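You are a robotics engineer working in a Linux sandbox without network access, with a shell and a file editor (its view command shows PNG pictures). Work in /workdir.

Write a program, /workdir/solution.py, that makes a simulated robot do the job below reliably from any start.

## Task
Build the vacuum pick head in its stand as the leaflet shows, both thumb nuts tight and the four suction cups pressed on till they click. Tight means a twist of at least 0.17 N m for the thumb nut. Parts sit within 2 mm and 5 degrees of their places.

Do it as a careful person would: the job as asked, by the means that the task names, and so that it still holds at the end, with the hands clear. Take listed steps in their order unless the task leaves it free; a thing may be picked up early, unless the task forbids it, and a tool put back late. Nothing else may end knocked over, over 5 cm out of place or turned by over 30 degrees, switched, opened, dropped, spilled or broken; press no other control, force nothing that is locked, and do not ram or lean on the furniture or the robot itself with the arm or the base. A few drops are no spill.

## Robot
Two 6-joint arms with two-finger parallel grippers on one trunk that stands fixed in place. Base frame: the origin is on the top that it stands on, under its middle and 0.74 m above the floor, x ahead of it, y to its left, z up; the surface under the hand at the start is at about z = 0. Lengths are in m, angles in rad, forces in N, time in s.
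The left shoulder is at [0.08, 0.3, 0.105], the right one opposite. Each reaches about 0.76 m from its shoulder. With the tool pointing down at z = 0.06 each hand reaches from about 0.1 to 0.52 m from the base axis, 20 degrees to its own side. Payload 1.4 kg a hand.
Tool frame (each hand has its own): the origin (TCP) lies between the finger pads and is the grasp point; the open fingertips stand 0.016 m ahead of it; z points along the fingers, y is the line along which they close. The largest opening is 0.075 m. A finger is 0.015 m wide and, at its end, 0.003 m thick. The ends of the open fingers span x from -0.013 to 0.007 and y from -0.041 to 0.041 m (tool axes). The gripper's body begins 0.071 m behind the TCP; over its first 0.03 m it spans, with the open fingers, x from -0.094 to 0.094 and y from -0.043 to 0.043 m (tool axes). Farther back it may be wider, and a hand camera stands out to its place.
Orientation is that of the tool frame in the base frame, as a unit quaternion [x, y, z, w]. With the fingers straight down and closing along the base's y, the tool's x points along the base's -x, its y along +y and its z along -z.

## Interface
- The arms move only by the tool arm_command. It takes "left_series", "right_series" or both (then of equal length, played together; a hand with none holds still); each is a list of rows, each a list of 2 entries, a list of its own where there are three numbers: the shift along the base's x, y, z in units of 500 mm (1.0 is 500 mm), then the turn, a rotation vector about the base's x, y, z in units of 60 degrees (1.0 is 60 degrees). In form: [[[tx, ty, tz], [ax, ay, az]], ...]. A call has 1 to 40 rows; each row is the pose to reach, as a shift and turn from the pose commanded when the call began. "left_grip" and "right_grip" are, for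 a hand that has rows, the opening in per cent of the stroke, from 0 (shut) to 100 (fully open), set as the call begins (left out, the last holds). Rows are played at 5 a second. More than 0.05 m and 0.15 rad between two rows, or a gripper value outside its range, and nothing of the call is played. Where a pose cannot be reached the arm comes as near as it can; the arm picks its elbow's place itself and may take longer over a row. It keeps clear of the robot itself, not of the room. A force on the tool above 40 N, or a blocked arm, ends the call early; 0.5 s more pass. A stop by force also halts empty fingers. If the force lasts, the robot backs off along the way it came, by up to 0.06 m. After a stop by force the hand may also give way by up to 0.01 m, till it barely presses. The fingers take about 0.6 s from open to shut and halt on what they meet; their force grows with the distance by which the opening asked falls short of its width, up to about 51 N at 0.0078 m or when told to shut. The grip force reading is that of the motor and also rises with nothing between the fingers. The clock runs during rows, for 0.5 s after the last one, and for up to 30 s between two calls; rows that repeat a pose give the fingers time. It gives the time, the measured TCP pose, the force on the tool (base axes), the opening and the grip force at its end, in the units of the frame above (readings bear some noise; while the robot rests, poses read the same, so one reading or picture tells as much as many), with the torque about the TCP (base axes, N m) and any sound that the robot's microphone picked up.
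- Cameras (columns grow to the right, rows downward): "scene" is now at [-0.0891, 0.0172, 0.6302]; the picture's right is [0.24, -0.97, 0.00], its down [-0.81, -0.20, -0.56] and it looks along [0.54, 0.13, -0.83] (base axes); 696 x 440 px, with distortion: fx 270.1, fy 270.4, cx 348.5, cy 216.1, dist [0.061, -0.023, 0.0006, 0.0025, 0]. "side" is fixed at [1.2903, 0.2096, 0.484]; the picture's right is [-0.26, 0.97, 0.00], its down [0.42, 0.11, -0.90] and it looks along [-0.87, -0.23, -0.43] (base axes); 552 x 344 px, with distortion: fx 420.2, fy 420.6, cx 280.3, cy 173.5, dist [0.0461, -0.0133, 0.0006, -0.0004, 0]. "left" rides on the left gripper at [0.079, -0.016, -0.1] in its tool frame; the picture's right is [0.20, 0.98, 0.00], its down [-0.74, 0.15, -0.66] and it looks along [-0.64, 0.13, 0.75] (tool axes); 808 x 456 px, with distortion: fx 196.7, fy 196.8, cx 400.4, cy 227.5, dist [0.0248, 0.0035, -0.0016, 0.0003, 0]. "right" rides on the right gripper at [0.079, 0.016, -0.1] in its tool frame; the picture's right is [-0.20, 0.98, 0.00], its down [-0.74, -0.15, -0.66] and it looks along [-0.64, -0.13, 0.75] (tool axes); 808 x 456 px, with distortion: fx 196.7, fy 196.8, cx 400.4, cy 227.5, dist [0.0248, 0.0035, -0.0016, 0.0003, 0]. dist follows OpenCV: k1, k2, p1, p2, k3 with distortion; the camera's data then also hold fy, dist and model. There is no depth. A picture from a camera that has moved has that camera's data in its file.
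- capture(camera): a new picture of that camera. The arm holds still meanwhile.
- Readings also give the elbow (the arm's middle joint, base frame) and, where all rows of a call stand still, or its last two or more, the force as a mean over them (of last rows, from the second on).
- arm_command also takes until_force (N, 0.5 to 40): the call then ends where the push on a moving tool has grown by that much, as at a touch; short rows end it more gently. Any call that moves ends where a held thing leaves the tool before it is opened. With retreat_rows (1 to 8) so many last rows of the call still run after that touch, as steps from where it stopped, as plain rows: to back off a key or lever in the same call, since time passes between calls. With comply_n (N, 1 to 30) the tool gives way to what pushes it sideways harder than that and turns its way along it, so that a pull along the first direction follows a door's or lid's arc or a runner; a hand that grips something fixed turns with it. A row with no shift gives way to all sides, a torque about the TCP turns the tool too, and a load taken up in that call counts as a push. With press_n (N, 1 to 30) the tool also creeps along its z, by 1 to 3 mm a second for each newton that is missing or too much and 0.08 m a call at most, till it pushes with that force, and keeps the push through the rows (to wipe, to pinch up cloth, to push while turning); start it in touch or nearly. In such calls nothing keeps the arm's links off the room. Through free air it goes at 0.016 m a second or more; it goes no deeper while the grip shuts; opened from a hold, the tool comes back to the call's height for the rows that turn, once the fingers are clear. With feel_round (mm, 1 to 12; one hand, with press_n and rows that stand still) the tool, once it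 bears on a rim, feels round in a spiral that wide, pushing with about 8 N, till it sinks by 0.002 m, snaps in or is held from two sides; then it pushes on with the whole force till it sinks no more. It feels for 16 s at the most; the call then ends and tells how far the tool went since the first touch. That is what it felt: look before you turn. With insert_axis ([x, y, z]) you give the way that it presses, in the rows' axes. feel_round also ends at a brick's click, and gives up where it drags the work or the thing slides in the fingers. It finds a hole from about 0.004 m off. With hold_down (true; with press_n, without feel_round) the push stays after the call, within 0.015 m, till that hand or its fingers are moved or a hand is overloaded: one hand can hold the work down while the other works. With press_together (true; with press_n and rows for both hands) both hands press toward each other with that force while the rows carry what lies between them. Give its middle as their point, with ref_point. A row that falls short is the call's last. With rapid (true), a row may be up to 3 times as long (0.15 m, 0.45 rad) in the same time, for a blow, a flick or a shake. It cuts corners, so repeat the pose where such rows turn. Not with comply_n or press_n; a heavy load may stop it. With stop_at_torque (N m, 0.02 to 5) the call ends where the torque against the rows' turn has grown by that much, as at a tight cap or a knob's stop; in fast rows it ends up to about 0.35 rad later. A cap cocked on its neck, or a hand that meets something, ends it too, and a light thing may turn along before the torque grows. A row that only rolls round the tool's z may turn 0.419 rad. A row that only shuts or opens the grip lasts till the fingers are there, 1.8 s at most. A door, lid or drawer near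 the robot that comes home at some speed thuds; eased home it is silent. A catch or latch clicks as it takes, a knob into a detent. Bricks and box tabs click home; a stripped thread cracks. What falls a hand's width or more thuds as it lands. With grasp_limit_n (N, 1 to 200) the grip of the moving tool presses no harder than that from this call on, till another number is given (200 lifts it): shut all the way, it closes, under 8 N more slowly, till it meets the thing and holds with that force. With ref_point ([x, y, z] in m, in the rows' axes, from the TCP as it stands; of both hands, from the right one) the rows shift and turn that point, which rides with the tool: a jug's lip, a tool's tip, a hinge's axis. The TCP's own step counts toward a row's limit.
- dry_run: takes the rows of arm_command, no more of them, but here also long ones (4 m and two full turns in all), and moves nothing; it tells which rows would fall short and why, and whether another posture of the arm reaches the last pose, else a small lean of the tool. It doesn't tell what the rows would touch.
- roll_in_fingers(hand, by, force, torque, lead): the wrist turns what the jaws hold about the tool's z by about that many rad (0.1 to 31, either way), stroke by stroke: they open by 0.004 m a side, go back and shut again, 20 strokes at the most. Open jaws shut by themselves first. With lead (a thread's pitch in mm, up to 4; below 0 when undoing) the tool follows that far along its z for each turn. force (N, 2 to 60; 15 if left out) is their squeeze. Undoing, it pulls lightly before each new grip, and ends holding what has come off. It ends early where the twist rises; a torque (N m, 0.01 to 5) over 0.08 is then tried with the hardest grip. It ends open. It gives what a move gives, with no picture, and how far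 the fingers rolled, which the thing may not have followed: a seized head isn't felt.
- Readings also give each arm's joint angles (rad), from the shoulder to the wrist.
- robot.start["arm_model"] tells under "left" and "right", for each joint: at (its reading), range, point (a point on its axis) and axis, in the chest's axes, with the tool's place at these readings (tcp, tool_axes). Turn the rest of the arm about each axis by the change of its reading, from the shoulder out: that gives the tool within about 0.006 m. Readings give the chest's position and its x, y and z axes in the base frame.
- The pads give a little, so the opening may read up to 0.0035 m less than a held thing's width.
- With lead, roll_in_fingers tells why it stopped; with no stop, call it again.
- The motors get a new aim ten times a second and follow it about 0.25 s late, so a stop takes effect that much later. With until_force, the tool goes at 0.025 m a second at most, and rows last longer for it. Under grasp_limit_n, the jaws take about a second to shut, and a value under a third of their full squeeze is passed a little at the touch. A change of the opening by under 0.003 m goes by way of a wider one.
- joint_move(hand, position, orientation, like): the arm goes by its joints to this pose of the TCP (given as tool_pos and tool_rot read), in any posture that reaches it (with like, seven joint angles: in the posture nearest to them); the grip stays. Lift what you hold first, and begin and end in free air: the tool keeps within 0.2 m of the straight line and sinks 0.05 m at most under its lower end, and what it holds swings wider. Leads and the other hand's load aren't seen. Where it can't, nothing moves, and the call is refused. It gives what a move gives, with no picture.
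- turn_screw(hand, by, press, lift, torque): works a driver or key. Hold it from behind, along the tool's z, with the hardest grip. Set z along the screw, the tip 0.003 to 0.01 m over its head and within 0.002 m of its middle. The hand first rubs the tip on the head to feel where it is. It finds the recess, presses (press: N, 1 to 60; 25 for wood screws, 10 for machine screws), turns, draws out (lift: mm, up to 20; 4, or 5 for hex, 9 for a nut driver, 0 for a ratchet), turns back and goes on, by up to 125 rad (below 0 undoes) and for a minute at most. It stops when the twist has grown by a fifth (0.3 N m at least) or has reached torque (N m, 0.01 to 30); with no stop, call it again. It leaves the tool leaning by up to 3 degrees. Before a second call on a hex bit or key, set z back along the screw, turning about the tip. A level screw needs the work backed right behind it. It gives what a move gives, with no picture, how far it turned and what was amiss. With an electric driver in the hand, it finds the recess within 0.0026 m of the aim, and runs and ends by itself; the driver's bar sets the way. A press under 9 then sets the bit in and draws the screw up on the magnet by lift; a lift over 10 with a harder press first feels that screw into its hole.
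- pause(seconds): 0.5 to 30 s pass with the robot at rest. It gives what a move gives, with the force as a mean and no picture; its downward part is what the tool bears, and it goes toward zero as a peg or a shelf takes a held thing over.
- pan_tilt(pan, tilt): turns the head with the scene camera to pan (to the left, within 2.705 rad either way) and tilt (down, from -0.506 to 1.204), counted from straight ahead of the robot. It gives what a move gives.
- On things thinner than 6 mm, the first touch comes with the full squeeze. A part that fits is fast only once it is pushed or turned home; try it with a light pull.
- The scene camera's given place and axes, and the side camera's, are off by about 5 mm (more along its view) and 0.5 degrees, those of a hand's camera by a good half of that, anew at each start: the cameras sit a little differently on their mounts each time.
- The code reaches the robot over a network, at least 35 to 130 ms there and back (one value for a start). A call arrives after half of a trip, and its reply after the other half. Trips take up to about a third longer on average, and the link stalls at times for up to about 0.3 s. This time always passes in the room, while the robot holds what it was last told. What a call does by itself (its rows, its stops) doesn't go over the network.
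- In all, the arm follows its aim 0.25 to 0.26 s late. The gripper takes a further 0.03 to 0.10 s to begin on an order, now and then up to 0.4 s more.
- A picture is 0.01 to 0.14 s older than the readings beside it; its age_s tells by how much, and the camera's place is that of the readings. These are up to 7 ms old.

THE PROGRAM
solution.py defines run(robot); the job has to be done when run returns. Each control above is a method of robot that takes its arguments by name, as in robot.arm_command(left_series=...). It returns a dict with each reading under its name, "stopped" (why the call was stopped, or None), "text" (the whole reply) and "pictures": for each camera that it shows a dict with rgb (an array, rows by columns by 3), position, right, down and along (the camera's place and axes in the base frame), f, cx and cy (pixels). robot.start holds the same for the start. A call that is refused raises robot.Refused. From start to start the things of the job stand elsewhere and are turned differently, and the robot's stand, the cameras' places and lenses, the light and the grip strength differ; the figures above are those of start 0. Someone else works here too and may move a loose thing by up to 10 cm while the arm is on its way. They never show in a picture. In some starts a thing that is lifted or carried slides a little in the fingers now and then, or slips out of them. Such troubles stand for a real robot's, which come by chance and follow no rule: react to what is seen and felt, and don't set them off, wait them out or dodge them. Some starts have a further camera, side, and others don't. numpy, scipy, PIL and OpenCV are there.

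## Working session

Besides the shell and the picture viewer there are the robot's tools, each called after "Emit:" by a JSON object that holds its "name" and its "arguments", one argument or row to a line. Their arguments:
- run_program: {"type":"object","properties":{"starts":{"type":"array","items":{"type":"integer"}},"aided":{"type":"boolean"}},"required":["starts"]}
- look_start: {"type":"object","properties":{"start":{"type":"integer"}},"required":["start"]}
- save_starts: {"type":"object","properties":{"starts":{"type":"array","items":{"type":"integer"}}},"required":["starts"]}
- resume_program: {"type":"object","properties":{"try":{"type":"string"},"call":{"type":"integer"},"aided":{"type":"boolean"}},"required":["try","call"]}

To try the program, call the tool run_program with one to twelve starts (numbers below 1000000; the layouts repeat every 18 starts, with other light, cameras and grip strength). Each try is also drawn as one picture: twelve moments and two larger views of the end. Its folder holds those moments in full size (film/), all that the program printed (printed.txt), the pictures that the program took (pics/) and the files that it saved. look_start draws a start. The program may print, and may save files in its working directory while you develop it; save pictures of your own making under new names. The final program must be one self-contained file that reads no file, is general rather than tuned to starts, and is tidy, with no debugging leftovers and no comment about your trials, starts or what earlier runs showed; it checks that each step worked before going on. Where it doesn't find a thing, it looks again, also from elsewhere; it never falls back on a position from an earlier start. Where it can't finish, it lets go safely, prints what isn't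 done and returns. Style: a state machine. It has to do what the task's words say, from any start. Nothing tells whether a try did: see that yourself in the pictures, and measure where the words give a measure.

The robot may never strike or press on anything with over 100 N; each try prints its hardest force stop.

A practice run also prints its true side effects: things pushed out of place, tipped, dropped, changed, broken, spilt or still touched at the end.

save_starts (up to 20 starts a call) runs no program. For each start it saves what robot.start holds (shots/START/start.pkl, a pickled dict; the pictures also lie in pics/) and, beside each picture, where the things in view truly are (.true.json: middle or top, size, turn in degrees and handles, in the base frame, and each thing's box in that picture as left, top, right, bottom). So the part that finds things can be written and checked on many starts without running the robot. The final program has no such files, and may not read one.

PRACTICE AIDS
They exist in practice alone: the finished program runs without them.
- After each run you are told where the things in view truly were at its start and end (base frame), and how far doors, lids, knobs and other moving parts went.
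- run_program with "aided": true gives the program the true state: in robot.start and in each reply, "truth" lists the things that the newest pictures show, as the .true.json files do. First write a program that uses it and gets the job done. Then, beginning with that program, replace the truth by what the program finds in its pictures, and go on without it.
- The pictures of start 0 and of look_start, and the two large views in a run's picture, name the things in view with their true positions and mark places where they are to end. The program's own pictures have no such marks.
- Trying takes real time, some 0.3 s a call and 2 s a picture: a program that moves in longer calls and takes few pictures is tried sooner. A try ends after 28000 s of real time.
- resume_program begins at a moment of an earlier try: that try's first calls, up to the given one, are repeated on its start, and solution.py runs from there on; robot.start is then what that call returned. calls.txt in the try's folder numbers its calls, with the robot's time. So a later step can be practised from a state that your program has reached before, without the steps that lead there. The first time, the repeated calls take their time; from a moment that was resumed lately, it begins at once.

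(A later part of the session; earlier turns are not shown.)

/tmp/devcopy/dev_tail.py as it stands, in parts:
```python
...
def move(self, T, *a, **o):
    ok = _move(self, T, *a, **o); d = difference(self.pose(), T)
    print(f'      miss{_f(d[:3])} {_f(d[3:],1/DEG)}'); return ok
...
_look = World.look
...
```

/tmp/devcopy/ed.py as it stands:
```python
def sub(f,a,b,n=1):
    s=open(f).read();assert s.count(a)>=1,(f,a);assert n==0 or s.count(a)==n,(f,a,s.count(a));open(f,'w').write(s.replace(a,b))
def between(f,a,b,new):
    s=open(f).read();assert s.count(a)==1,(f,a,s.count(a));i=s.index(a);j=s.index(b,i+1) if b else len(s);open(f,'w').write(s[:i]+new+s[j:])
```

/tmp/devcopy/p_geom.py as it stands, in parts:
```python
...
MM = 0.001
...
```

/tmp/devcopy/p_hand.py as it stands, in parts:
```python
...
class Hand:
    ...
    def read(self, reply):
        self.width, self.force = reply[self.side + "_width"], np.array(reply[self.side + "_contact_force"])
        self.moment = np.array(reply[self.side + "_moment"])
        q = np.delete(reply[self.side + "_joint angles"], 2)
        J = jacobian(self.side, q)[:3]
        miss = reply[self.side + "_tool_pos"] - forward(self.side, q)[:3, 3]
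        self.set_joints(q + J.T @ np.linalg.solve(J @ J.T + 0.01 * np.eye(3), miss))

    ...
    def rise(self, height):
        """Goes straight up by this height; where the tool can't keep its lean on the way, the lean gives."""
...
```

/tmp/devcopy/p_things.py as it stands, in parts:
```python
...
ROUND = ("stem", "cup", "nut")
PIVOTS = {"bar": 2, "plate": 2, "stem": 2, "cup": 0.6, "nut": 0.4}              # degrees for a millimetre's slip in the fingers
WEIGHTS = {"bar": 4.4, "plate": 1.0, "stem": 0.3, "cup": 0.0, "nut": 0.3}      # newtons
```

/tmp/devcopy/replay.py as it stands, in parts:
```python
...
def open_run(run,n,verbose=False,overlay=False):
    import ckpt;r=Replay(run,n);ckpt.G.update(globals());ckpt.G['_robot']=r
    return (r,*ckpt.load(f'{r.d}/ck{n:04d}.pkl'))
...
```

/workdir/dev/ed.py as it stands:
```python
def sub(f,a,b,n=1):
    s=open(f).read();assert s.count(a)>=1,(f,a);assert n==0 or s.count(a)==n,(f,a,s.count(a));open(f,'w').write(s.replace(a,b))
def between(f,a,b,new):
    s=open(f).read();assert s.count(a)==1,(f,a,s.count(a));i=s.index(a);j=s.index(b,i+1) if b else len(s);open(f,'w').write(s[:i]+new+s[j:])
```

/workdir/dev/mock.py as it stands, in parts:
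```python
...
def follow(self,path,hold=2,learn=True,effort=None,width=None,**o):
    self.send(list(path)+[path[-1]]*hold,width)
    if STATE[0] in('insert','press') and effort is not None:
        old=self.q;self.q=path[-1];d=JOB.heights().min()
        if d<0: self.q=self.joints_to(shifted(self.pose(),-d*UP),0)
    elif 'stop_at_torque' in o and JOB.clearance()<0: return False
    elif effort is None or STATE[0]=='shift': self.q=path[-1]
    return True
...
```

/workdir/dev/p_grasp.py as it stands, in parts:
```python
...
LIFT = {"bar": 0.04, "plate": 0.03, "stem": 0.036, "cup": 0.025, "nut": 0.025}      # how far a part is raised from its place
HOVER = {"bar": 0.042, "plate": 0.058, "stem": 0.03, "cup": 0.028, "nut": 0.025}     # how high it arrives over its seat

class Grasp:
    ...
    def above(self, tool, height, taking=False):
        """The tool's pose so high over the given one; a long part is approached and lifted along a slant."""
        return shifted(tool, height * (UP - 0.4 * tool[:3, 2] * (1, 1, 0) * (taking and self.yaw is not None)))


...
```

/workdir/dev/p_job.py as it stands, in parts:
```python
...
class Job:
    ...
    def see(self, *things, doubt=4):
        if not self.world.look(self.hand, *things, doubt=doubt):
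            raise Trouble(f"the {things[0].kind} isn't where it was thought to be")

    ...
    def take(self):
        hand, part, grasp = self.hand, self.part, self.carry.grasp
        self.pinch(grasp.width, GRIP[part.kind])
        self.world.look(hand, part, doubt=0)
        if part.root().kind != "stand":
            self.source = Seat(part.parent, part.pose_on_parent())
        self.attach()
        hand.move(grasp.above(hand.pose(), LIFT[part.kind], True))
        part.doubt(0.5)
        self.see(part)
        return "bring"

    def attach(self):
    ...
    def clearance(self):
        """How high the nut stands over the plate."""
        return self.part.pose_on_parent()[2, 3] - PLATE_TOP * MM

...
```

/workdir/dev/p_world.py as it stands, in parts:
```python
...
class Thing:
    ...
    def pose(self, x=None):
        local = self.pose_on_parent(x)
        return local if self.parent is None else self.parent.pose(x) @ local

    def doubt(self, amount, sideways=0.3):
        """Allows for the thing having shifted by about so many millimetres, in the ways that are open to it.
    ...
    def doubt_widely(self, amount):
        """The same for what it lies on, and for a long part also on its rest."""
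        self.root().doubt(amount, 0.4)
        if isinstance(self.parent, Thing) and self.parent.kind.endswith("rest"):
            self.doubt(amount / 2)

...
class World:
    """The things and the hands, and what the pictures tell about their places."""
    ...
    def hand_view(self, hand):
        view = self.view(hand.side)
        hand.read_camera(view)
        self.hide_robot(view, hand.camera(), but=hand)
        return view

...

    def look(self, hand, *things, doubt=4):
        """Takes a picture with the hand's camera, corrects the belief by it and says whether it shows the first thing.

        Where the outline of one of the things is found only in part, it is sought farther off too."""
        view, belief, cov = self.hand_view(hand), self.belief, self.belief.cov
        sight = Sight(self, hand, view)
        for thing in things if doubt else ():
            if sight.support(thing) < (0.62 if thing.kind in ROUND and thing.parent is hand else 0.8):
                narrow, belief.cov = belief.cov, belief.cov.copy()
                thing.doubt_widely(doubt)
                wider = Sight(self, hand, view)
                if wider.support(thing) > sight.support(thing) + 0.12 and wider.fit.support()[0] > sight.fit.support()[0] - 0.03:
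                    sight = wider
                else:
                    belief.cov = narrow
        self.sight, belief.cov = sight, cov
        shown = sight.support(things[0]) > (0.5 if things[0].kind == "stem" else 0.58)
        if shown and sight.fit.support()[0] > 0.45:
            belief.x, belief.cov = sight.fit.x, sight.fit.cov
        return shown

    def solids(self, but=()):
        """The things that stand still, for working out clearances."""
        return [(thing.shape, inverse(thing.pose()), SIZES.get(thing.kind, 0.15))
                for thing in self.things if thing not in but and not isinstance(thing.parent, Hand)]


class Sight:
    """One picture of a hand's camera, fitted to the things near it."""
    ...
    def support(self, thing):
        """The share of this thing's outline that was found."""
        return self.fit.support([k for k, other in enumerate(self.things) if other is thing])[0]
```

```bash
cd /workdir/dev; cat > /tmp/e1.py <<'EOF'
exec(open('/workdir/dev/ed.py').read())
between('p_world.py','    def look(self, hand, *things, doubt=4):','    def solids(self','''    def look(self, hand, *things, doubt=4, hanging=False):
        """Takes a picture with the hand's camera, corrects the belief by it and says whether it shows the first thing.

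        Where the outline of one of the things is found only in part, it is sought farther off too;
        a part that hangs in the fingers also farther down."""
        view, belief = self.hand_view(hand), self.belief
        before = prior = belief.x, belief.cov
        sight = Sight(self, hand, view)
        for thing in things if doubt else ():
            held, plain, start = thing.parent is hand, sight, prior
            if plain.support(thing) > (0.65 if held and thing.kind in ROUND else 0.8):
                continue
            for slide in range(0, LONGEST_SLIDE[thing.kind] + 1, 4) if held and hanging else [0]:
                belief.x, belief.cov = start[0].copy(), start[1].copy()
                belief.x[thing.slot[:3]] -= slide * MM * thing.pose()[2, :3]
                thing.doubt_widely(1.2 if slide else doubt)
                other = Sight(self, hand, view)
                if other.support(thing) > max(plain.support(thing) + 0.12, sight.support(thing)) \\
                        and other.fit.support()[0] > plain.fit.support()[0] - 0.03:
                    sight, prior = other, (belief.x, belief.cov)
            belief.x, belief.cov = prior
        self.sight = sight
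        shown = sight.support(things[0]) > (0.5 if things[0].kind == "stem" else 0.58)
        belief.x, belief.cov = (sight.fit.x, sight.fit.cov) if shown and sight.fit.support()[0] > 0.45 else before
        return shown

''')
sub('p_things.py','WEIGHTS = {','LONGEST_SLIDE = {"bar": 12, "plate": 8, "stem": 28, "cup": 12, "nut": 8}         # millimetres, before a part leaves the fingers\nWEIGHTS = {')
sub('p_job.py','if not self.world.look(self.hand, *things, doubt=doubt):','if not self.world.look(self.hand, *things, doubt=doubt, hanging=True):')
sub('p_job.py','''        hand.move(grasp.above(hand.pose(), LIFT[part.kind], True))
        part.doubt(0.5)
        self.see(part)
        return "bring"
''','''        clear = part.pose()[2, 3] + LIFT[part.kind]
        hand.move(grasp.above(hand.pose(), LIFT[part.kind], True))
        part.doubt(0.5)
        self.see(part)
        if part.pose()[2, 3] < clear - 0.008:
            hand.rise(clear - part.pose()[2, 3])
            self.see(part)
        return "bring"
''')
sub('p_grasp.py','"stem": 0.03, "cup": 0.028','"stem": 0.042, "cup": 0.028')
sub('mock.py',"JOB.clearance()<0:","JOB.clearance()<1e-5:")
EOF
python3 /tmp/e1.py; cat dev_tail.py; cat replay.py; cat lib.py
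```

```text
# ================= development only =================
import sys as _sys, time as _time, pickle as _pickle, traceback as _tb
_sys.path.insert(0, '/workdir/dev')
import ckpt as _ck
np.set_printoptions(precision=3, suppress=True, linewidth=220)
def _f(v, k=1000, n=1): return '[' + ' '.join(f'{x*k:.{n}f}' for x in np.ravel(v)) + ']'
class _Robot:
    def __init__(s, r, n): s.r, s.start, s.Refused, s.n, s.truth, s.t, s.log = r, r.start, r.Refused, n, None, 0, []
    def __getattr__(s, name):
        def f(**k):
            rep = getattr(s.r, name)(**k); s.n += 1
            s.truth = rep.get('truth', s.truth); s.t = rep.get('time', s.t)
            s.log.append((s.n, name, k, {a: b for a, b in rep.items() if a not in ('pictures', 'truth', 'arm_model')}))
            extra = [l for l in rep['text'].split('\n') if not l.startswith(('left_', 'right_', 'time', 'chest', 'head', 'truth', 'Picture', 'picture', 'ok', 'OK', 'stops so far')) and 'joints allow' not in l and l.strip()]
            if name != 'capture' and (rep['stopped'] or extra): print(f'  #{s.n} {name} !!', rep['stopped'], str(extra)[:400])
            return rep
        return f
_send = Hand.send
def send(self, aims, width=None, **o):
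    q0 = self.q.copy(); ok = _send(self, aims, width, **o); r = self.world.robot
    print(f'  #{r.n} t{r.t:.0f} {self.side[0]} n{len(aims)} p{_f(self.pose()[:3,3])} dq{_f(self.q-q0,n=0)} lag{_f(self.aim-self.q,n=0)} F{_f(self.force,1,0)} w{self.width*1000:.1f}' + (f' {({k:v for k,v in o.items() if "series" not in k})}' if o else ''))
    return ok
Hand.send = send
_move = Hand.move
def move(self, T, *a, **o):
    ok = _move(self, T, *a, **o); d = difference(self.pose(), T)
    print(f'      miss{_f(d[:3])} {_f(d[3:],1/DEG)}'); return ok
Hand.move = move
_nudge = Hand.nudge
def nudge(self, T, points, *a, **o):
    b = self.miss(T, points); ok = _nudge(self, T, points, *a, **o)
    print(f'      nudge{_f(b)} -> {_f(self.miss(T, points))} {_f(difference(self.pose(), T)[3:],1/DEG)}'); return ok
Hand.nudge = nudge
_NAMES = {'bar': 'vacuum bar', 'plate': 'keeper plate', 'stem': 'cup stem', 'cup': 'suction cup', 'nut': 'thumb nut', 'block': 'stem block', 'board': 'peg board'}
_MID = {'bar': 11, 'plate': 4, 'stem': 15.5, 'cup': 11, 'nut': 8, 'block': 10, 'board': 8}
def _truth(world, t):
    T = world.robot.truth; T = T['things'] if isinstance(T, dict) else T
    if not T or t.kind not in _NAMES: return ''
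    c = apply(t.pose(), (0, 0, _MID[t.kind] * MM)); m = [x for x in T if x['name'] == _NAMES[t.kind]]
    if not m: return ''
    x = min(m, key=lambda x: norm(x['centre'] - c))
    return f" true{_f(x['centre'],n=0)} yaw{x['yaw']} tilt{x['tilt']} err{_f(c-x['centre'])}"
_look = World.look
def look(self, hand, thing, *a, **k):
    p0 = hand.pose(); t0 = _time.process_time(); ok = _look(self, hand, thing, *a, **k); s = self.sight; d = difference(hand.pose(), p0); fit = s.fit; n = self.robot.n
    sup = ' '.join(f'{t.kind[:2]}{s.support(t):.1f}' for i, t in enumerate(s.things) if fit.share[fit.owner == i].sum() > 12 and norm(t.pose()[:3,3]-hand.pose()[:3,3]) < .13)
    print(f'  #{n} LOOK {hand.side[0]} {ok} sup{fit.support()[0]:.2f} z{fit.surprise:.1f} jump{_f(d[:3])}{_f(d[3:],1/DEG)} {sup} cpu{_time.process_time()-t0:.1f}')
    t = thing or hand.held
    if t is not None:
        print(f'      {"held" if t is hand.held else "sees"} {t.kind} s{s.support(t):.2f} at{_f(t.pose()[:3,3])} up{_f(t.pose()[:2,2],1/DEG)} yaw{yaw_of(t.pose())/DEG:.1f} x{_f(self.belief.x[t.slot])}' + _truth(self, t))
    if _OVERLAY and len(fit.owner):
        im = cv2.resize(s.view.rgb, None, fx=2, fy=2, interpolation=cv2.INTER_CUBIC).clip(0, 255).astype(np.uint8)
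        for uv, f in zip(fit.outline.pixels(fit.x), fit.found):
            cv2.circle(im, tuple((((uv + .5) * 2 - .5) * 16).round().astype(int).tolist()), 11, (0, 255, 0) if f else (255, 0, 0), -1, cv2.LINE_AA, 4)
        cv2.imwrite(f'ov{n:04d}.jpg', im[:700, 300:1316][::-1, ::-1, ::-1], [cv2.IMWRITE_JPEG_QUALITY, 88])
    return ok
World.look = look
def run(robot):
    r = _Robot(robot, _RESUME[1] if _RESUME else 0); _ck.G.update(globals()); _ck.G['_robot'] = r; t0 = _time.time()
    r.truth = robot.start.get('truth')
    if _RESUME: job, state = _ck.load(_RESUME[0])
    else: job, state = Job(r), 'prepare'
    try:
        if _HOOK: state = _HOOK(job, state)
        while state and state != _STOP:
            print(f'=== {state} #{r.n} t{r.t:.0f} real{_time.time()-t0:.0f}'); _ck.save((job, state), f'ck{r.n:04d}.pkl')
            state = job.step(state) if hasattr(job, 'step') else getattr(job, state)()
        print(f'=== END {state} #{r.n} t{r.t:.0f} real{_time.time()-t0:.0f}'); _ck.save((job, state), f'ck{r.n:04d}.pkl')
    except Exception: print(_tb.format_exc())
    for h in job.world.hands.values(): print(' ', h.side, 'foot', _f(job.world.belief.x[h.foot_slot]), 'off', _f(job.world.belief.x[h.offset_slot]), 'lag', _f(h.lag.state.T, n=0))
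    _pickle.dump(r.log, open('log.pkl', 'wb'))
# replays logged replies and pictures from a checkpoint:  replay.py RUN_startN CALL [states]
exec(open('/workdir/dev/lib.py').read())
import resource
class End(Exception): pass
class Replay:
    Refused=KeyError
    def __init__(s,run,n):
        s.d=glob.glob(f'/workdir/runs/{run}*')[0];s.L=pickle.load(open(s.d+'/log.pkl','rb'));s.n=n;s.truth=None;s.t=0
        s.pics=[f for f in sorted(glob.glob(s.d+'/pics/*.png')) if not os.path.basename(f).startswith('000')]
        s.first=s.L[0][0];s.pic={l[0]:f for l,f in zip([l for l in s.L if l[1]=='capture'],s.pics)}
    def __getattr__(s,name):
        def f(**k):
            s.n+=1
            if s.n-s.first>=len(s.L) or s.L[s.n-s.first][1]!=name: raise End(f'{s.n} {name}')
            rep=dict(s.L[s.n-s.first][3]);s.t=rep.get('time',s.t)
            if name=='capture': rep['pictures']={k['camera']:load_pic(s.pic[s.n])}
            return rep
        return f
def open_run(run,n,verbose=False,overlay=False):
    import ckpt;r=Replay(run,n);ckpt.G.update(globals());ckpt.G['_robot']=r
    return (r,*ckpt.load(f'{r.d}/ck{n:04d}.pkl'))
def traced(overlay=True):
    g=globals();g['_RESUME']=g['_STOP']=g['_HOOK']=None;g['_OVERLAY']=overlay
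    exec(open('/workdir/dev/dev_tail.py').read(),g)
if __name__=='__main__' and sys.argv[0].endswith('replay.py'):
    import cProfile,pstats
    r,job,state=open_run(sys.argv[1],int(sys.argv[2]));print('rss',resource.getrusage(0).ru_maxrss//1024)
    pr=cProfile.Profile();t=time.process_time();pr.enable()
    try:
        for _ in range(int(sys.argv[3])):
            print('==',state,r.n,round(time.process_time()-t,1),resource.getrusage(0).ru_maxrss//1024);state=job.step(state)
    except End as e: print('diverged',e)
    pr.disable();print('cpu',time.process_time()-t,'rss',resource.getrusage(0).ru_maxrss//1024)
    pstats.Stats(pr).sort_stats('tottime').print_stats(14)
import sys,os,glob,pickle,json,time
sys.path.insert(0,'/workdir/dev')
from util import load_pic,montage,crop
PARTS=[l.strip() for l in open('/workdir/dev/parts.txt') if l.strip()]
for _p in PARTS:
    exec(compile(open(f'/workdir/dev/{_p}.py').read(),f'/workdir/dev/{_p}.py','exec'))
np.set_printoptions(precision=4,suppress=True,linewidth=200)
def truth(s):
    T={}
    for f in glob.glob(f'/workdir/shots/{s}/pics/*.true.json'):
        for t in json.load(open(f))['things']: T[(t['name'],tuple(t['centre']))]=t
    return list(T.values())
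def start(s): return pickle.load(open(f'/workdir/shots/{s}/start.pkl','rb'))
def load_ck(run,n):
    import ckpt;ckpt.G.update(globals());ckpt.G['_robot']=None
    return ckpt.load(glob.glob(f'/workdir/runs/{run}*/ck{n:04d}.pkl')[0])
```

```bash
cd /workdir/dev; cat > /tmp/e1.py <<'EOF'
exec(open('/workdir/dev/ed.py').read())
between('p_world.py','            held, plain, start = thing.parent is hand','                belief.x, belief.cov = start[0]','''            held, plain, start, support = thing.parent is hand, sight, prior, sight.support(thing)
            slides = [0] if support < (0.62 if held and thing.kind in ROUND else 0.8) else []
            slides += range(4, LONGEST_SLIDE[thing.kind] + 1, 4) if held and hanging and support < 0.72 else []
            for slide in slides:
''')
sub('p_world.py','max(plain.support(thing) + 0.12, sight.support(thing))','max(support + 0.12, sight.support(thing))')
EOF
python3 /tmp/e1.py
cat > t_slide3.py <<'EOF'
exec(open('/workdir/dev/replay.py').read().split("if __name__")[0])
_p=print;_look=World.look
def look(self,hand,*things,**k):
    t=things[0];a=t.pose()[2,3];t0=time.process_time();ok=_look(self,hand,*things,**k)
    if t.parent is hand: _p(f'{t.kind[:2]} {ok:d} {self.sight.support(t):.2f} z{self.belief.x[t.slot[2]]*1e3:.1f} c{time.process_time()-t0:.1f}',end=' | ',flush=True)
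    return ok
World.look=look
def print(*a,**k): pass
for run in sys.argv[1:]:
  cks=[int(l.split('#')[1].split()[0]) for l in open(glob.glob(f'/workdir/runs/{run}*/trace.txt')[0]) if l.startswith('=== take')]
  _p(run)
  for n in cks:
    if n>990: continue
    r,job,state=open_run(run,n)
    try: job.take()
    except (End,Trouble) as e: _p(type(e).__name__,end=' ')
  _p()
EOF
OMP_NUM_THREADS=1 timeout 550 python3 t_slide3.py 025_start183 025_start189 025_start191 025_start180 025_start182; cat /tmp/o0 /tmp/o1
```

```text
025_start183
ba 1 0.78 z0.3 c0.9 | st 1 0.77 z-15.8 c2.7 | st 1 0.72 z-15.9 c0.5 | st 1 0.72 z-0.8 c2.3 | st 1 0.73 z-0.0 c0.5 | st 1 0.76 z-0.1 c0.5 | pl 1 0.92 z0.2 c0.3 | nu 1 0.83 z-2.2 c0.5 | nu 1 0.97 z0.3 c0.4 | cu 1 0.77 z-0.2 c0.3 | cu 1 0.81 z-0.7 c0.5 | cu 1 0.80 z-0.8 c0.5 | cu 1 0.81 z-1.0 c0.8 | 
025_start189
ba 1 0.80 z-0.1 c0.4 | st 1 0.82 z-4.8 c4.8 | st 1 0.76 z0.9 c0.6 | st 1 0.83 z1.1 c0.4 | st 1 0.80 z-0.3 c0.5 | pl 1 0.93 z-0.3 c0.4 | nu 1 0.90 z0.3 c0.6 | 
025_start191
ba 1 0.86 z0.5 c0.4 | ba 1 0.78 z0.4 c0.9 | st 1 0.88 z-10.1 c3.0 | st 1 0.82 z-10.2 c0.5 | st 1 0.81 z0.6 c0.4 | st 1 0.84 z0.1 c0.3 | st 1 0.85 z-0.4 c0.4 | pl 1 0.80 z0.2 c0.5 | nu 1 1.00 z-0.2 c0.7 | nu 1 0.94 z0.5 c0.4 | cu 1 0.88 z0.6 c0.7 | cu 1 0.82 z-0.2 c0.7 | cu 1 0.84 z0.1 c0.5 | cu 1 0.77 z0.1 c0.6 | 
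025_start180
ba 1 0.97 z0.2 c0.4 | ba 1 0.83 z0.0 c0.5 | st 1 0.73 z-0.0 c0.4 | st 1 0.56 z0.0 c2.3 | st 0 0.24 z0.0 c3.3 | Trouble st 1 0.52 z0.0 c3.6 | pl 0 0.35 z0.0 c1.2 | Trouble nu 0 0.55 z0.0 c1.6 | Trouble nu 1 0.63 z0.0 c1.5 | cu 0 0.51 z0.0 c2.2 | Trouble cu 0 0.20 z0.0 c2.1 | Trouble 
025_start182
ba 1 0.88 z-0.4 c0.3 | st 1 0.85 z-0.1 c0.4 | st 1 0.85 z0.1 c0.3 | st 1 0.86 z-0.2 c0.5 | st 1 0.80 z-0.1 c0.4 | pl 1 0.79 z-0.0 c0.6 | pl 1 0.70 z-0.0 c1.9 | nu 1 0.93 z0.4 c0.6 | nu 1 0.98 z0.2 c0.3 | cu 1 0.83 z-0.2 c0.4 | cu 1 0.83 z-0.1 c0.5 | cu 1 0.85 z-0.2 c0.6 | cu 1 0.82 z0.1 c0.7 | 
[ 538 1013 1024]
2804 2804 2802 2796 2779 2777 2770 2767 [ 538 1013 1024]
2804 2804 2803 2779 2776 2773 2772 2761 2761 
```

```bash
cd /workdir; grep -h -B3 -A6 "out of reach" runs/025_start18{6,7,9}*/trace.txt | cut -c1-420 | head -90
```

```text
  #238 t391 r n24 p[100.1 182.2 79.0] dq[223 -603 1220 -719 -447 -435] lag[-4 13 9 -10 -13 -9] F[0 1 2] w35.8
  #239 LOOK r True sup0.82 z6.3 jump[-0.6 -2.3 -3.7][-0.9 -0.3 -0.1] bo0.8 cu1.0 cu0.7 cu0.9 nu1.0 cpu0.9
      sees nut s0.98 at[92.0 191.4 0.0] up[0.0 0.0] yaw-0.4 x[-7.8 2.1 0.0 0.0 0.0 -6.8] true[94 189 8] yaw-72.0 tilt0 err[-2.0 2.4 0.0]
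  #240 arm_command !! None ["right hand out of reach, approached as far as the arm can: row 1 (row 1: the arm would meet the robot's body; short by 0.006 m and 0.0 rad)"]
approach: the arm can't get there
=== recover #240 t392 real912
=== withdraw #241 t393 real913
  #242 t394 r n1 p[98.1 181.7 67.7] dq[0 -0 0 0 -0 0] lag[2 0 -0 9 -3 2] F[-0 -1 -1] w35.8
  #243 t395 r n2 p[98.1 181.7 67.7] dq[0 -0 0 0 -0 0] lag[2 0 -0 9 -3 2] F[-1 -2 -1] w35.8 {'grasp_limit_n': 200}
  #244 t397 r n8 p[98.2 180.0 105.5] dq[-4 -40 -105 154 0 -2] lag[-3 -21 -19 12 -16 -9] F[-0 0 -4] w35.8
--
=== choose #246 t406 real932
carry nut left 4.02 [0. 0. 6.] -15 0.7 True Carry 4.5
=== approach #246 t406 real937
  #248 arm_command !! None ["left hand out of reach, approached as far as the arm can: row 1 (row 1: the arm would meet the robot's body; short by 0.005 m and 0.035 rad)"]
approach: the arm can't get there
=== recover #248 t426 real956
=== withdraw #249 t427 real957
  #250 t428 l n1 p[102.9 188.2 54.2] dq[0 0 0 0 0 0] lag[2 -0 -0 -1 2 0] F[1 0 -0] w36.4
  #251 t428 l n2 p[102.9 188.2 54.2] dq[0 0 0 0 0 0] lag[2 -0 -0 -1 2 0] F[1 0 -1] w36.4 {'grasp_limit_n': 200}
  #252 t431 l n8 p[102.2 189.0 93.5] dq[-8 -47 -124 174 3 -8] lag[-3 -9 -17 12 10 -11] F[0 1 -3] w36.4
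--
=== choose #255 t442 real980
carry nut right 4.06 [0. 0. 6.] 50 1.0 True Carry 4.5
=== approach #255 t442 real985
  #256 arm_command !! None ["right hand out of reach, approached as far as the arm can: row 37 (row 37: the arm can't take that pose from this posture; short by 0.021 m and 0.052 rad)"]
approach: the arm can't get there
=== recover #256 t458 real1001
=== withdraw #257 t459 real1002
  #258 t459 r n1 p[105.1 -129.3 527.8] dq[-4 0 0 0 -5 0] lag[-0 2 2 -2 -5 -2] F[0 -1 1] w35.8
  #259 t460 r n2 p[105.1 -129.3 527.8] dq[0 0 0 0 0 0] lag[-0 2 2 -2 -5 -2] F[-1 1 -0] w35.8 {'grasp_limit_n': 200}
=== survey #259 t460 real1004
--
  #263 t490 r n48 p[99.7 183.0 78.6] dq[1335 1165 -458 -763 -728 -822] lag[3 18 3 -4 3 4] F[1 -2 1] w35.8
  #264 LOOK r True sup0.84 z2.8 jump[0.6 -1.0 -0.1][-0.1 -0.0 -0.1] bo0.9 cu1.0 cu0.8 cu0.7 nu0.9 cpu0.4
      sees nut s0.94 at[91.9 191.2 -0.0] up[0.0 0.0] yaw-0.0 x[-2.8 1.4 -0.0 0.0 0.0 -0.5] true[94 189 8] yaw-72.0 tilt0 err[-2.1 2.2 0.0]
  #265 arm_command !! None ["right hand out of reach, approached as far as the arm can: row 1 (row 1: the arm would meet the robot's body; short by 0.003 m and 0.0 rad)"]
approach: the arm can't get there
=== recover #265 t492 real1052
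=== withdraw #266 t492 real1053
  #267 t493 r n1 p[98.9 181.8 70.8] dq[-0 -0 -0 0 -0 0] lag[1 -0 0 8 -0 2] F[-0 0 -0] w35.8
  #268 t494 r n2 p[98.9 181.8 70.8] dq[0 0 0 0 0 0] lag[1 -0 0 8 -0 2] F[1 1 -1] w35.8 {'grasp_limit_n': 200}
  #269 t496 r n8 p[100.1 180.1 108.0] dq[-7 -23 -120 155 -2 -5] lag[-1 -26 -15 8 -11 -8] F[-1 0 -4] w35.8
--
  #274 t528 r n45 p[96.6 182.3 80.9] dq[1426 991 -158 -1189 -328 -276] lag[2 16 8 -11 5 6] F[-0 -0 3] w35.8
  #275 LOOK r True sup0.87 z2.5 jump[-0.5 -1.0 -0.4][-0.1 0.1 0.1] bo0.8 cu0.7 cu0.9 nu1.0 cpu0.6
      sees nut s0.98 at[91.9 191.1 0.0] up[0.0 0.0] yaw-0.0 x[-2.8 1.5 0.0 0.0 0.0 -0.2] true[94 189 8] yaw-72.0 tilt0 err[-2.1 2.1 0.0]
  #276 arm_command !! None ["right hand out of reach, approached as far as the arm can: row 2 (row 2: the arm would meet the robot's body; short by 0.006 m and 0.0 rad)"]
approach: the arm can't get there
=== recover #276 t529 real1101
=== withdraw #277 t530 real1102
  #278 t531 r n1 p[96.0 181.2 65.6] dq[-1 -0 -0 -0 -2 -0] lag[-0 -0 1 6 1 0] F[0 1 -0] w35.8
  #279 t532 r n2 p[96.0 181.2 65.6] dq[0 0 0 -0 0 -0] lag[-0 -0 1 6 1 0] F[-0 0 -0] w35.8 {'grasp_limit_n': 200}
  #280 t534 r n8 p[96.0 179.3 103.0] dq[-5 -46 -101 158 -2 -3] lag[-3 -21 -17 10 -11 -9] F[0 -2 -3] w35.8
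--
  #285 t569 r n51 p[86.4 185.9 82.2] dq[1679 1139 -459 -794 566 698] lag[2 17 11 -11 10 4] F[1 -0 3] w35.8
  #286 LOOK r True sup0.88 z2.9 jump[-0.7 -0.8 -0.6][-0.1 -0.2 0.2] bo0.9 cu0.9 cu0.9 cu1.0 nu1.0 cpu0.7
      sees nut s0.97 at[90.8 190.0 0.0] up[0.0 0.0] yaw-0.0 x[-3.1 -0.2 0.0 0.0 0.0 -0.8] true[94 189 8] yaw-72.0 tilt0 err[-3.2 1.0 0.0]
  #287 arm_command !! None ["right hand out of reach, approached as far as the arm can: row 2 (row 2: the arm would meet the robot's body; short by 0.006 m and 0.0 rad)"]
approach: the arm can't get there
=== recover #287 t570 real1155
=== withdraw #288 t571 real1156
  #289 t572 r n1 p[86.3 185.6 71.7] dq[-0 0 -0 -0 0 -0] lag[-2 -0 -2 6 -1 -0] F[-1 1 0] w35.8
  #290 t573 r n2 p[86.3 185.6 71.7] dq[0 0 0 0 0 0] lag[-2 -0 -2 6 -1 -0] F[-0 2 0] w35.8 {'grasp_limit_n': 200}
  #291 t575 r n8 p[87.1 184.5 108.0] dq[-2 -21 -118 148 -0 -3] lag[-6 -26 -19 14 -13 -11] F[-1 0 -3] w35.8
--
=== choose #293 t585 real1175
carry nut left 4.53 [0. 0. 6.] -25 0.9 True Carry 4.5
=== approach #293 t585 real1183
  #295 arm_command !! None ["left hand out of reach, approached as far as the arm can: row 8 (row 8: the arm would meet the robot's body; short by 0.007 m and 0.052 rad)"]
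approach: the arm can't get there
=== recover #295 t610 real1209
=== withdraw #296 t611 real1210
  #297 t612 l n1 p[19.0 186.5 76.3] dq[0 0 0 0 0 0] lag[1 -2 1 -1 1 1] F[-0 -1 -1] w36.4
  #298 t612 l n2 p[19.0 186.5 76.3] dq[0 0 0 0 0 0] lag[1 -2 1 -1 1 1] F[0 -0 0] w36.4 {'grasp_limit_n': 200}
  #299 t614 l n7 p[19.3 187.3 114.6] dq[-12 -32 -130 165 3 -11] lag[-2 -9 -21 16 11 -10] F[-2 -0 -4] w36.4
--
  #304 t671 r n56 p[87.9 188.3 80.9] dq[1698 1326 -782 -399 720 1121] lag[6 -33 19 -14 15 11] F[-2 10 2] w35.8
  #305 LOOK r True sup0.82 z2.6 jump[-0.8 0.3 -1.9][-0.0 -0.0 0.1] bo0.7 cu0.9 cu1.0 cu1.0 nu1.0 cpu0.8
      sees nut s0.98 at[90.1 190.3 0.0] up[0.0 0.0] yaw-0.0 x[-2.9 -0.2 0.0 0.0 0.0 -0.0] true[94 189 8] yaw-72.0 tilt0 err[-3.9 1.3 0.0]
  #306 arm_command !! None ["right hand out of reach, approached as far as the arm can: row 2 (row 2: the arm would meet the robot's body; short by 0.007 m and 0.0 rad)"]
approach: the arm can't get there
=== recover #306 t673 real1305
=== withdraw #307 t673 real1305
  #308 t674 r n1 p[87.0 189.1 70.1] dq[0 -0 -0 0 -0 -0] lag[2 -4 2 1 2 3] F[2 -3 0] w35.9
  #309 t675 r n2 p[87.0 188.9 70.2] dq[0 -1 0 1 0 -0] lag[1 -3 1 1 2 3] F[0 -3 -0] w35.9 {'grasp_limit_n': 200}
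  #310 t677 r n8 p[88.2 187.2 106.3] dq[-6 -7 -131 143 -1 -7] lag[-1 23 -32 24 -8 -6] F[1 -6 -2] w35.9
--
=== choose #313 t689 real1326
carry nut right 5.09 [0. 0. 6.] 50 1.0 True Carry 5.1
```

```bash
sleep 200; cat /tmp/o0 /tmp/o1
```

```text
[ 538 1013 1024]
2804 2804 2802 2796 2779 2777 2770 2767 [ 538 1013 1024]
2804 2804 2803 2779 2776 2773 2772 2761 2761 2759 
```

```bash
sleep 170; cat /tmp/o0 /tmp/o1; cd /workdir/dev; cat t_self5.py | head -40; cat fake.py
```

```text
[ 538 1013 1024]
2804 2804 2802 2796 2779 2777 2770 2767 [-13.5  -7.1  -1.3   0.    1.1   6.1  23.4]
0 [-20.6  -8.6  -1.3  -0.2   0.5   1.6   3.3]
1 [-11.8  -7.3  -1.5   0.    1.3   5.6  11.6]
2 [-12.   -5.8  -1.1   0.1   1.8   8.9  32.3]
[[   3.    16.3   10.6    2.5   42.8  -67.4   20.4]
 [ -91.8  -40.4  -64.3  -75.7   36.7  -44.1   19.5]
 [  -4.8  -21.4   15.1   -4.7   21.7   15.    16.6]
 [-108.4   20.2 -126.2   90.9  -19.  -109.7   25. ]
 [ -67.7   43.1  -69.9  -17.8   19.7   -5.8   22. ]
 [ -32.5  -32.4  -69.1  -37.3    8.6 -194.6   31.4]] [   0.7   70.8   41.4   29.4    0.3  134.3   49.1   -0.1   29.7   39.6   33.8 -197.    12.1    0.    39.7   26.    91. ]
0 [[0, 0, 56, 0], [0, 0, 3, 21], [0, 0, 159, 0], [0, 0, 2, 2], [0, 0, 99, 1], [0, 0, 0, 3], [0, 0, 97, 1], [0, 0, 89, 5], [0, 0, 0, 0], [0, 0, 0, 0]]
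1 [[160, 129, 0, 0], [13, 0, 0, 0], [21, 0, 0, 0], [86, 267, 1, 4], [32, 9, 0, 0], [1, 28, 0, 0], [103, 79, 0, 0], [71, 6, 0, 0], [0, 3, 0, 0], [0, 0, 0, 0]]
2 [[5, 0, 59, 4], [0, 0, 43, 107], [0, 0, 75, 9], [31, 13, 28, 130], [2, 0, 21, 8], [0, 0, 2, 9], [6, 0, 248, 54], [0, 0, 131, 32], [0, 1, 0, 6], [0, 0, 0, 0]]
[ 538 1013 1024]
2804 2804 2803 2779 2776 2773 2772 2761 2761 2759 2759 [-14.6  -7.2  -1.3  -0.    1.1   5.8  23.1]
0 [-21.3  -8.6  -1.3  -0.2   0.5   1.6   3.2]
1 [-12.2  -8.1  -1.7   0.    1.2   4.6   8.9]
2 [-12.1  -5.7  -1.1   0.1   1.7   9.3  32.6]
[[   2.9   16.1   10.6    2.4   42.8  -67.8   21. ]
 [ -89.4  -37.5  -64.7  -75.1   35.6  -48.    23.3]
 [  -4.6  -21.3   15.    -4.6   21.5   14.8   17.2]
 [-111.5   18.7 -133.1   91.3  -18.9 -109.6   25.4]
 [ -67.5   43.9  -70.5  -17.9   20.    -5.5   22.1]
 [ -32.6  -33.9  -70.3  -41.5   10.4 -204.8   30.8]] [   0.7   70.8   41.3   29.     0.5  143.3   48.1   -0.1   29.8   39.1   35.2 -201.8   11.2    0.    28.5   29.8   90.6]
0 [[0, 0, 56, 0], [0, 0, 4, 27], [0, 0, 159, 0], [0, 0, 2, 1], [0, 0, 97, 1], [0, 0, 0, 3], [0, 0, 94, 1], [0, 0, 88, 5], [0, 0, 0, 0], [0, 0, 0, 0]]
1 [[160, 129, 0, 0], [13, 0, 0, 0], [21, 0, 0, 0], [87, 270, 0, 7], [32, 9, 0, 0], [1, 29, 0, 0], [99, 77, 0, 0], [71, 6, 0, 0], [0, 2, 0, 0], [0, 0, 0, 0]]
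2 [[6, 0, 61, 4], [0, 0, 45, 110], [0, 0, 76, 11], [30, 13, 26, 130], [2, 0, 20, 7], [0, 0, 1, 11], [6, 0, 253, 53], [0, 0, 129, 29], [0, 1, 0, 0], [0, 0, 0, 0]]
exec(open('/workdir/dev/lib.py').read())
from scipy.optimize import least_squares
B,FREE=pickle.load(open('bound.pkl','rb'));B=[b for b in B if 'body' in b[2]]
Q=np.array([b[1] for b in B]);T=np.array([forward('left',q) for q in Q]);isr=np.array([b[0]=='right' for b in B])
P=T[:,:3,3];grp=np.argmin([np.linalg.norm(P[:,:2]-c,axis=1) for c in ((.06,-.3),(.06,.3),(0,0))],0);print(np.bincount(grp))
if __name__=='__main__':
  im=np.full((620,1500,3),255,np.uint8)
  for p,t,g,r in zip(P,T,grp,isr):
    pitch=np.arccos(-t[2,2])/DEG;c=(int(255-pitch*3.5),60,int(pitch*3.5))
    cv2.circle(im,(int(750-p[1]*1600),int(400-p[0]*1600)),2,c,-1)
  for c in ((.06,-.3),(.06,.3),(0,0)):
    for r in (.002,.05,.1,.15): cv2.circle(im,(int(750-c[1]*1600),int(400-c[0]*1600)),int(r*1600),(0,160,0),1)
  cv2.imwrite('/tmp/b.png',im)
STAND={9:(.195,.07,-90),13:(.195,.07,-90),14:(.195,.07,-90),2:(.4,.265,-135),3:(.4,.265,-135),4:(.4,.265,-135),5:(.4,.265,-135),8:(.4,.265,-135),12:(.4,.265,-135),15:(.4,.265,-135),17:(.4,.265,-135),7:(.33,.335,-135),
 0:(.52,.045,180),1:(.52,.045,180),6:(.52,.045,180),10:(.52,.045,180),11:(.47,.105,180),16:(.47,.105,180)}
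LEAF={9:(.55,-.04,-90),13:(.555,0,-91),14:(.56,0.01,-82),2:(.623,-.011,224),4:(.537,-.024,224),5:(.63,.015,240),8:(.6,0,217),12:(.554,-.062,236),15:(.736,.093,237)}
class FakeRobot: pass
def fake_world(s,park=True):
    r=FakeRobot();r.start=start(s);w=World(r);z=np.zeros(6)
    def add(kind,x,y,yaw):
        t=w.add(kind,None,flat_pose(x,y,yaw*DEG),z)
        for k,T in LOADS[kind]: w.add(k,t,T,z)
    add('stand',*STAND[s]);N={'leaflet':'leaflet','keeper plate':'plate rest','vacuum bar':'bar rest','stem block':'block','peg board':'board','thumb nut':'nut'}
    for t in truth(s):
        if t['name'] in N: add(N[t['name']],*t['centre'][:2],t['yaw'])
    if not w.one('leaflet'): add('leaflet',*LEAF[s])
    if not w.one('board'): add('board',.215,.035,39)
    if park:
        for h in w.hands.values(): h.q=np.array([-1.0,-0.9,2.3,0.3,1.57,0])
    return w
```

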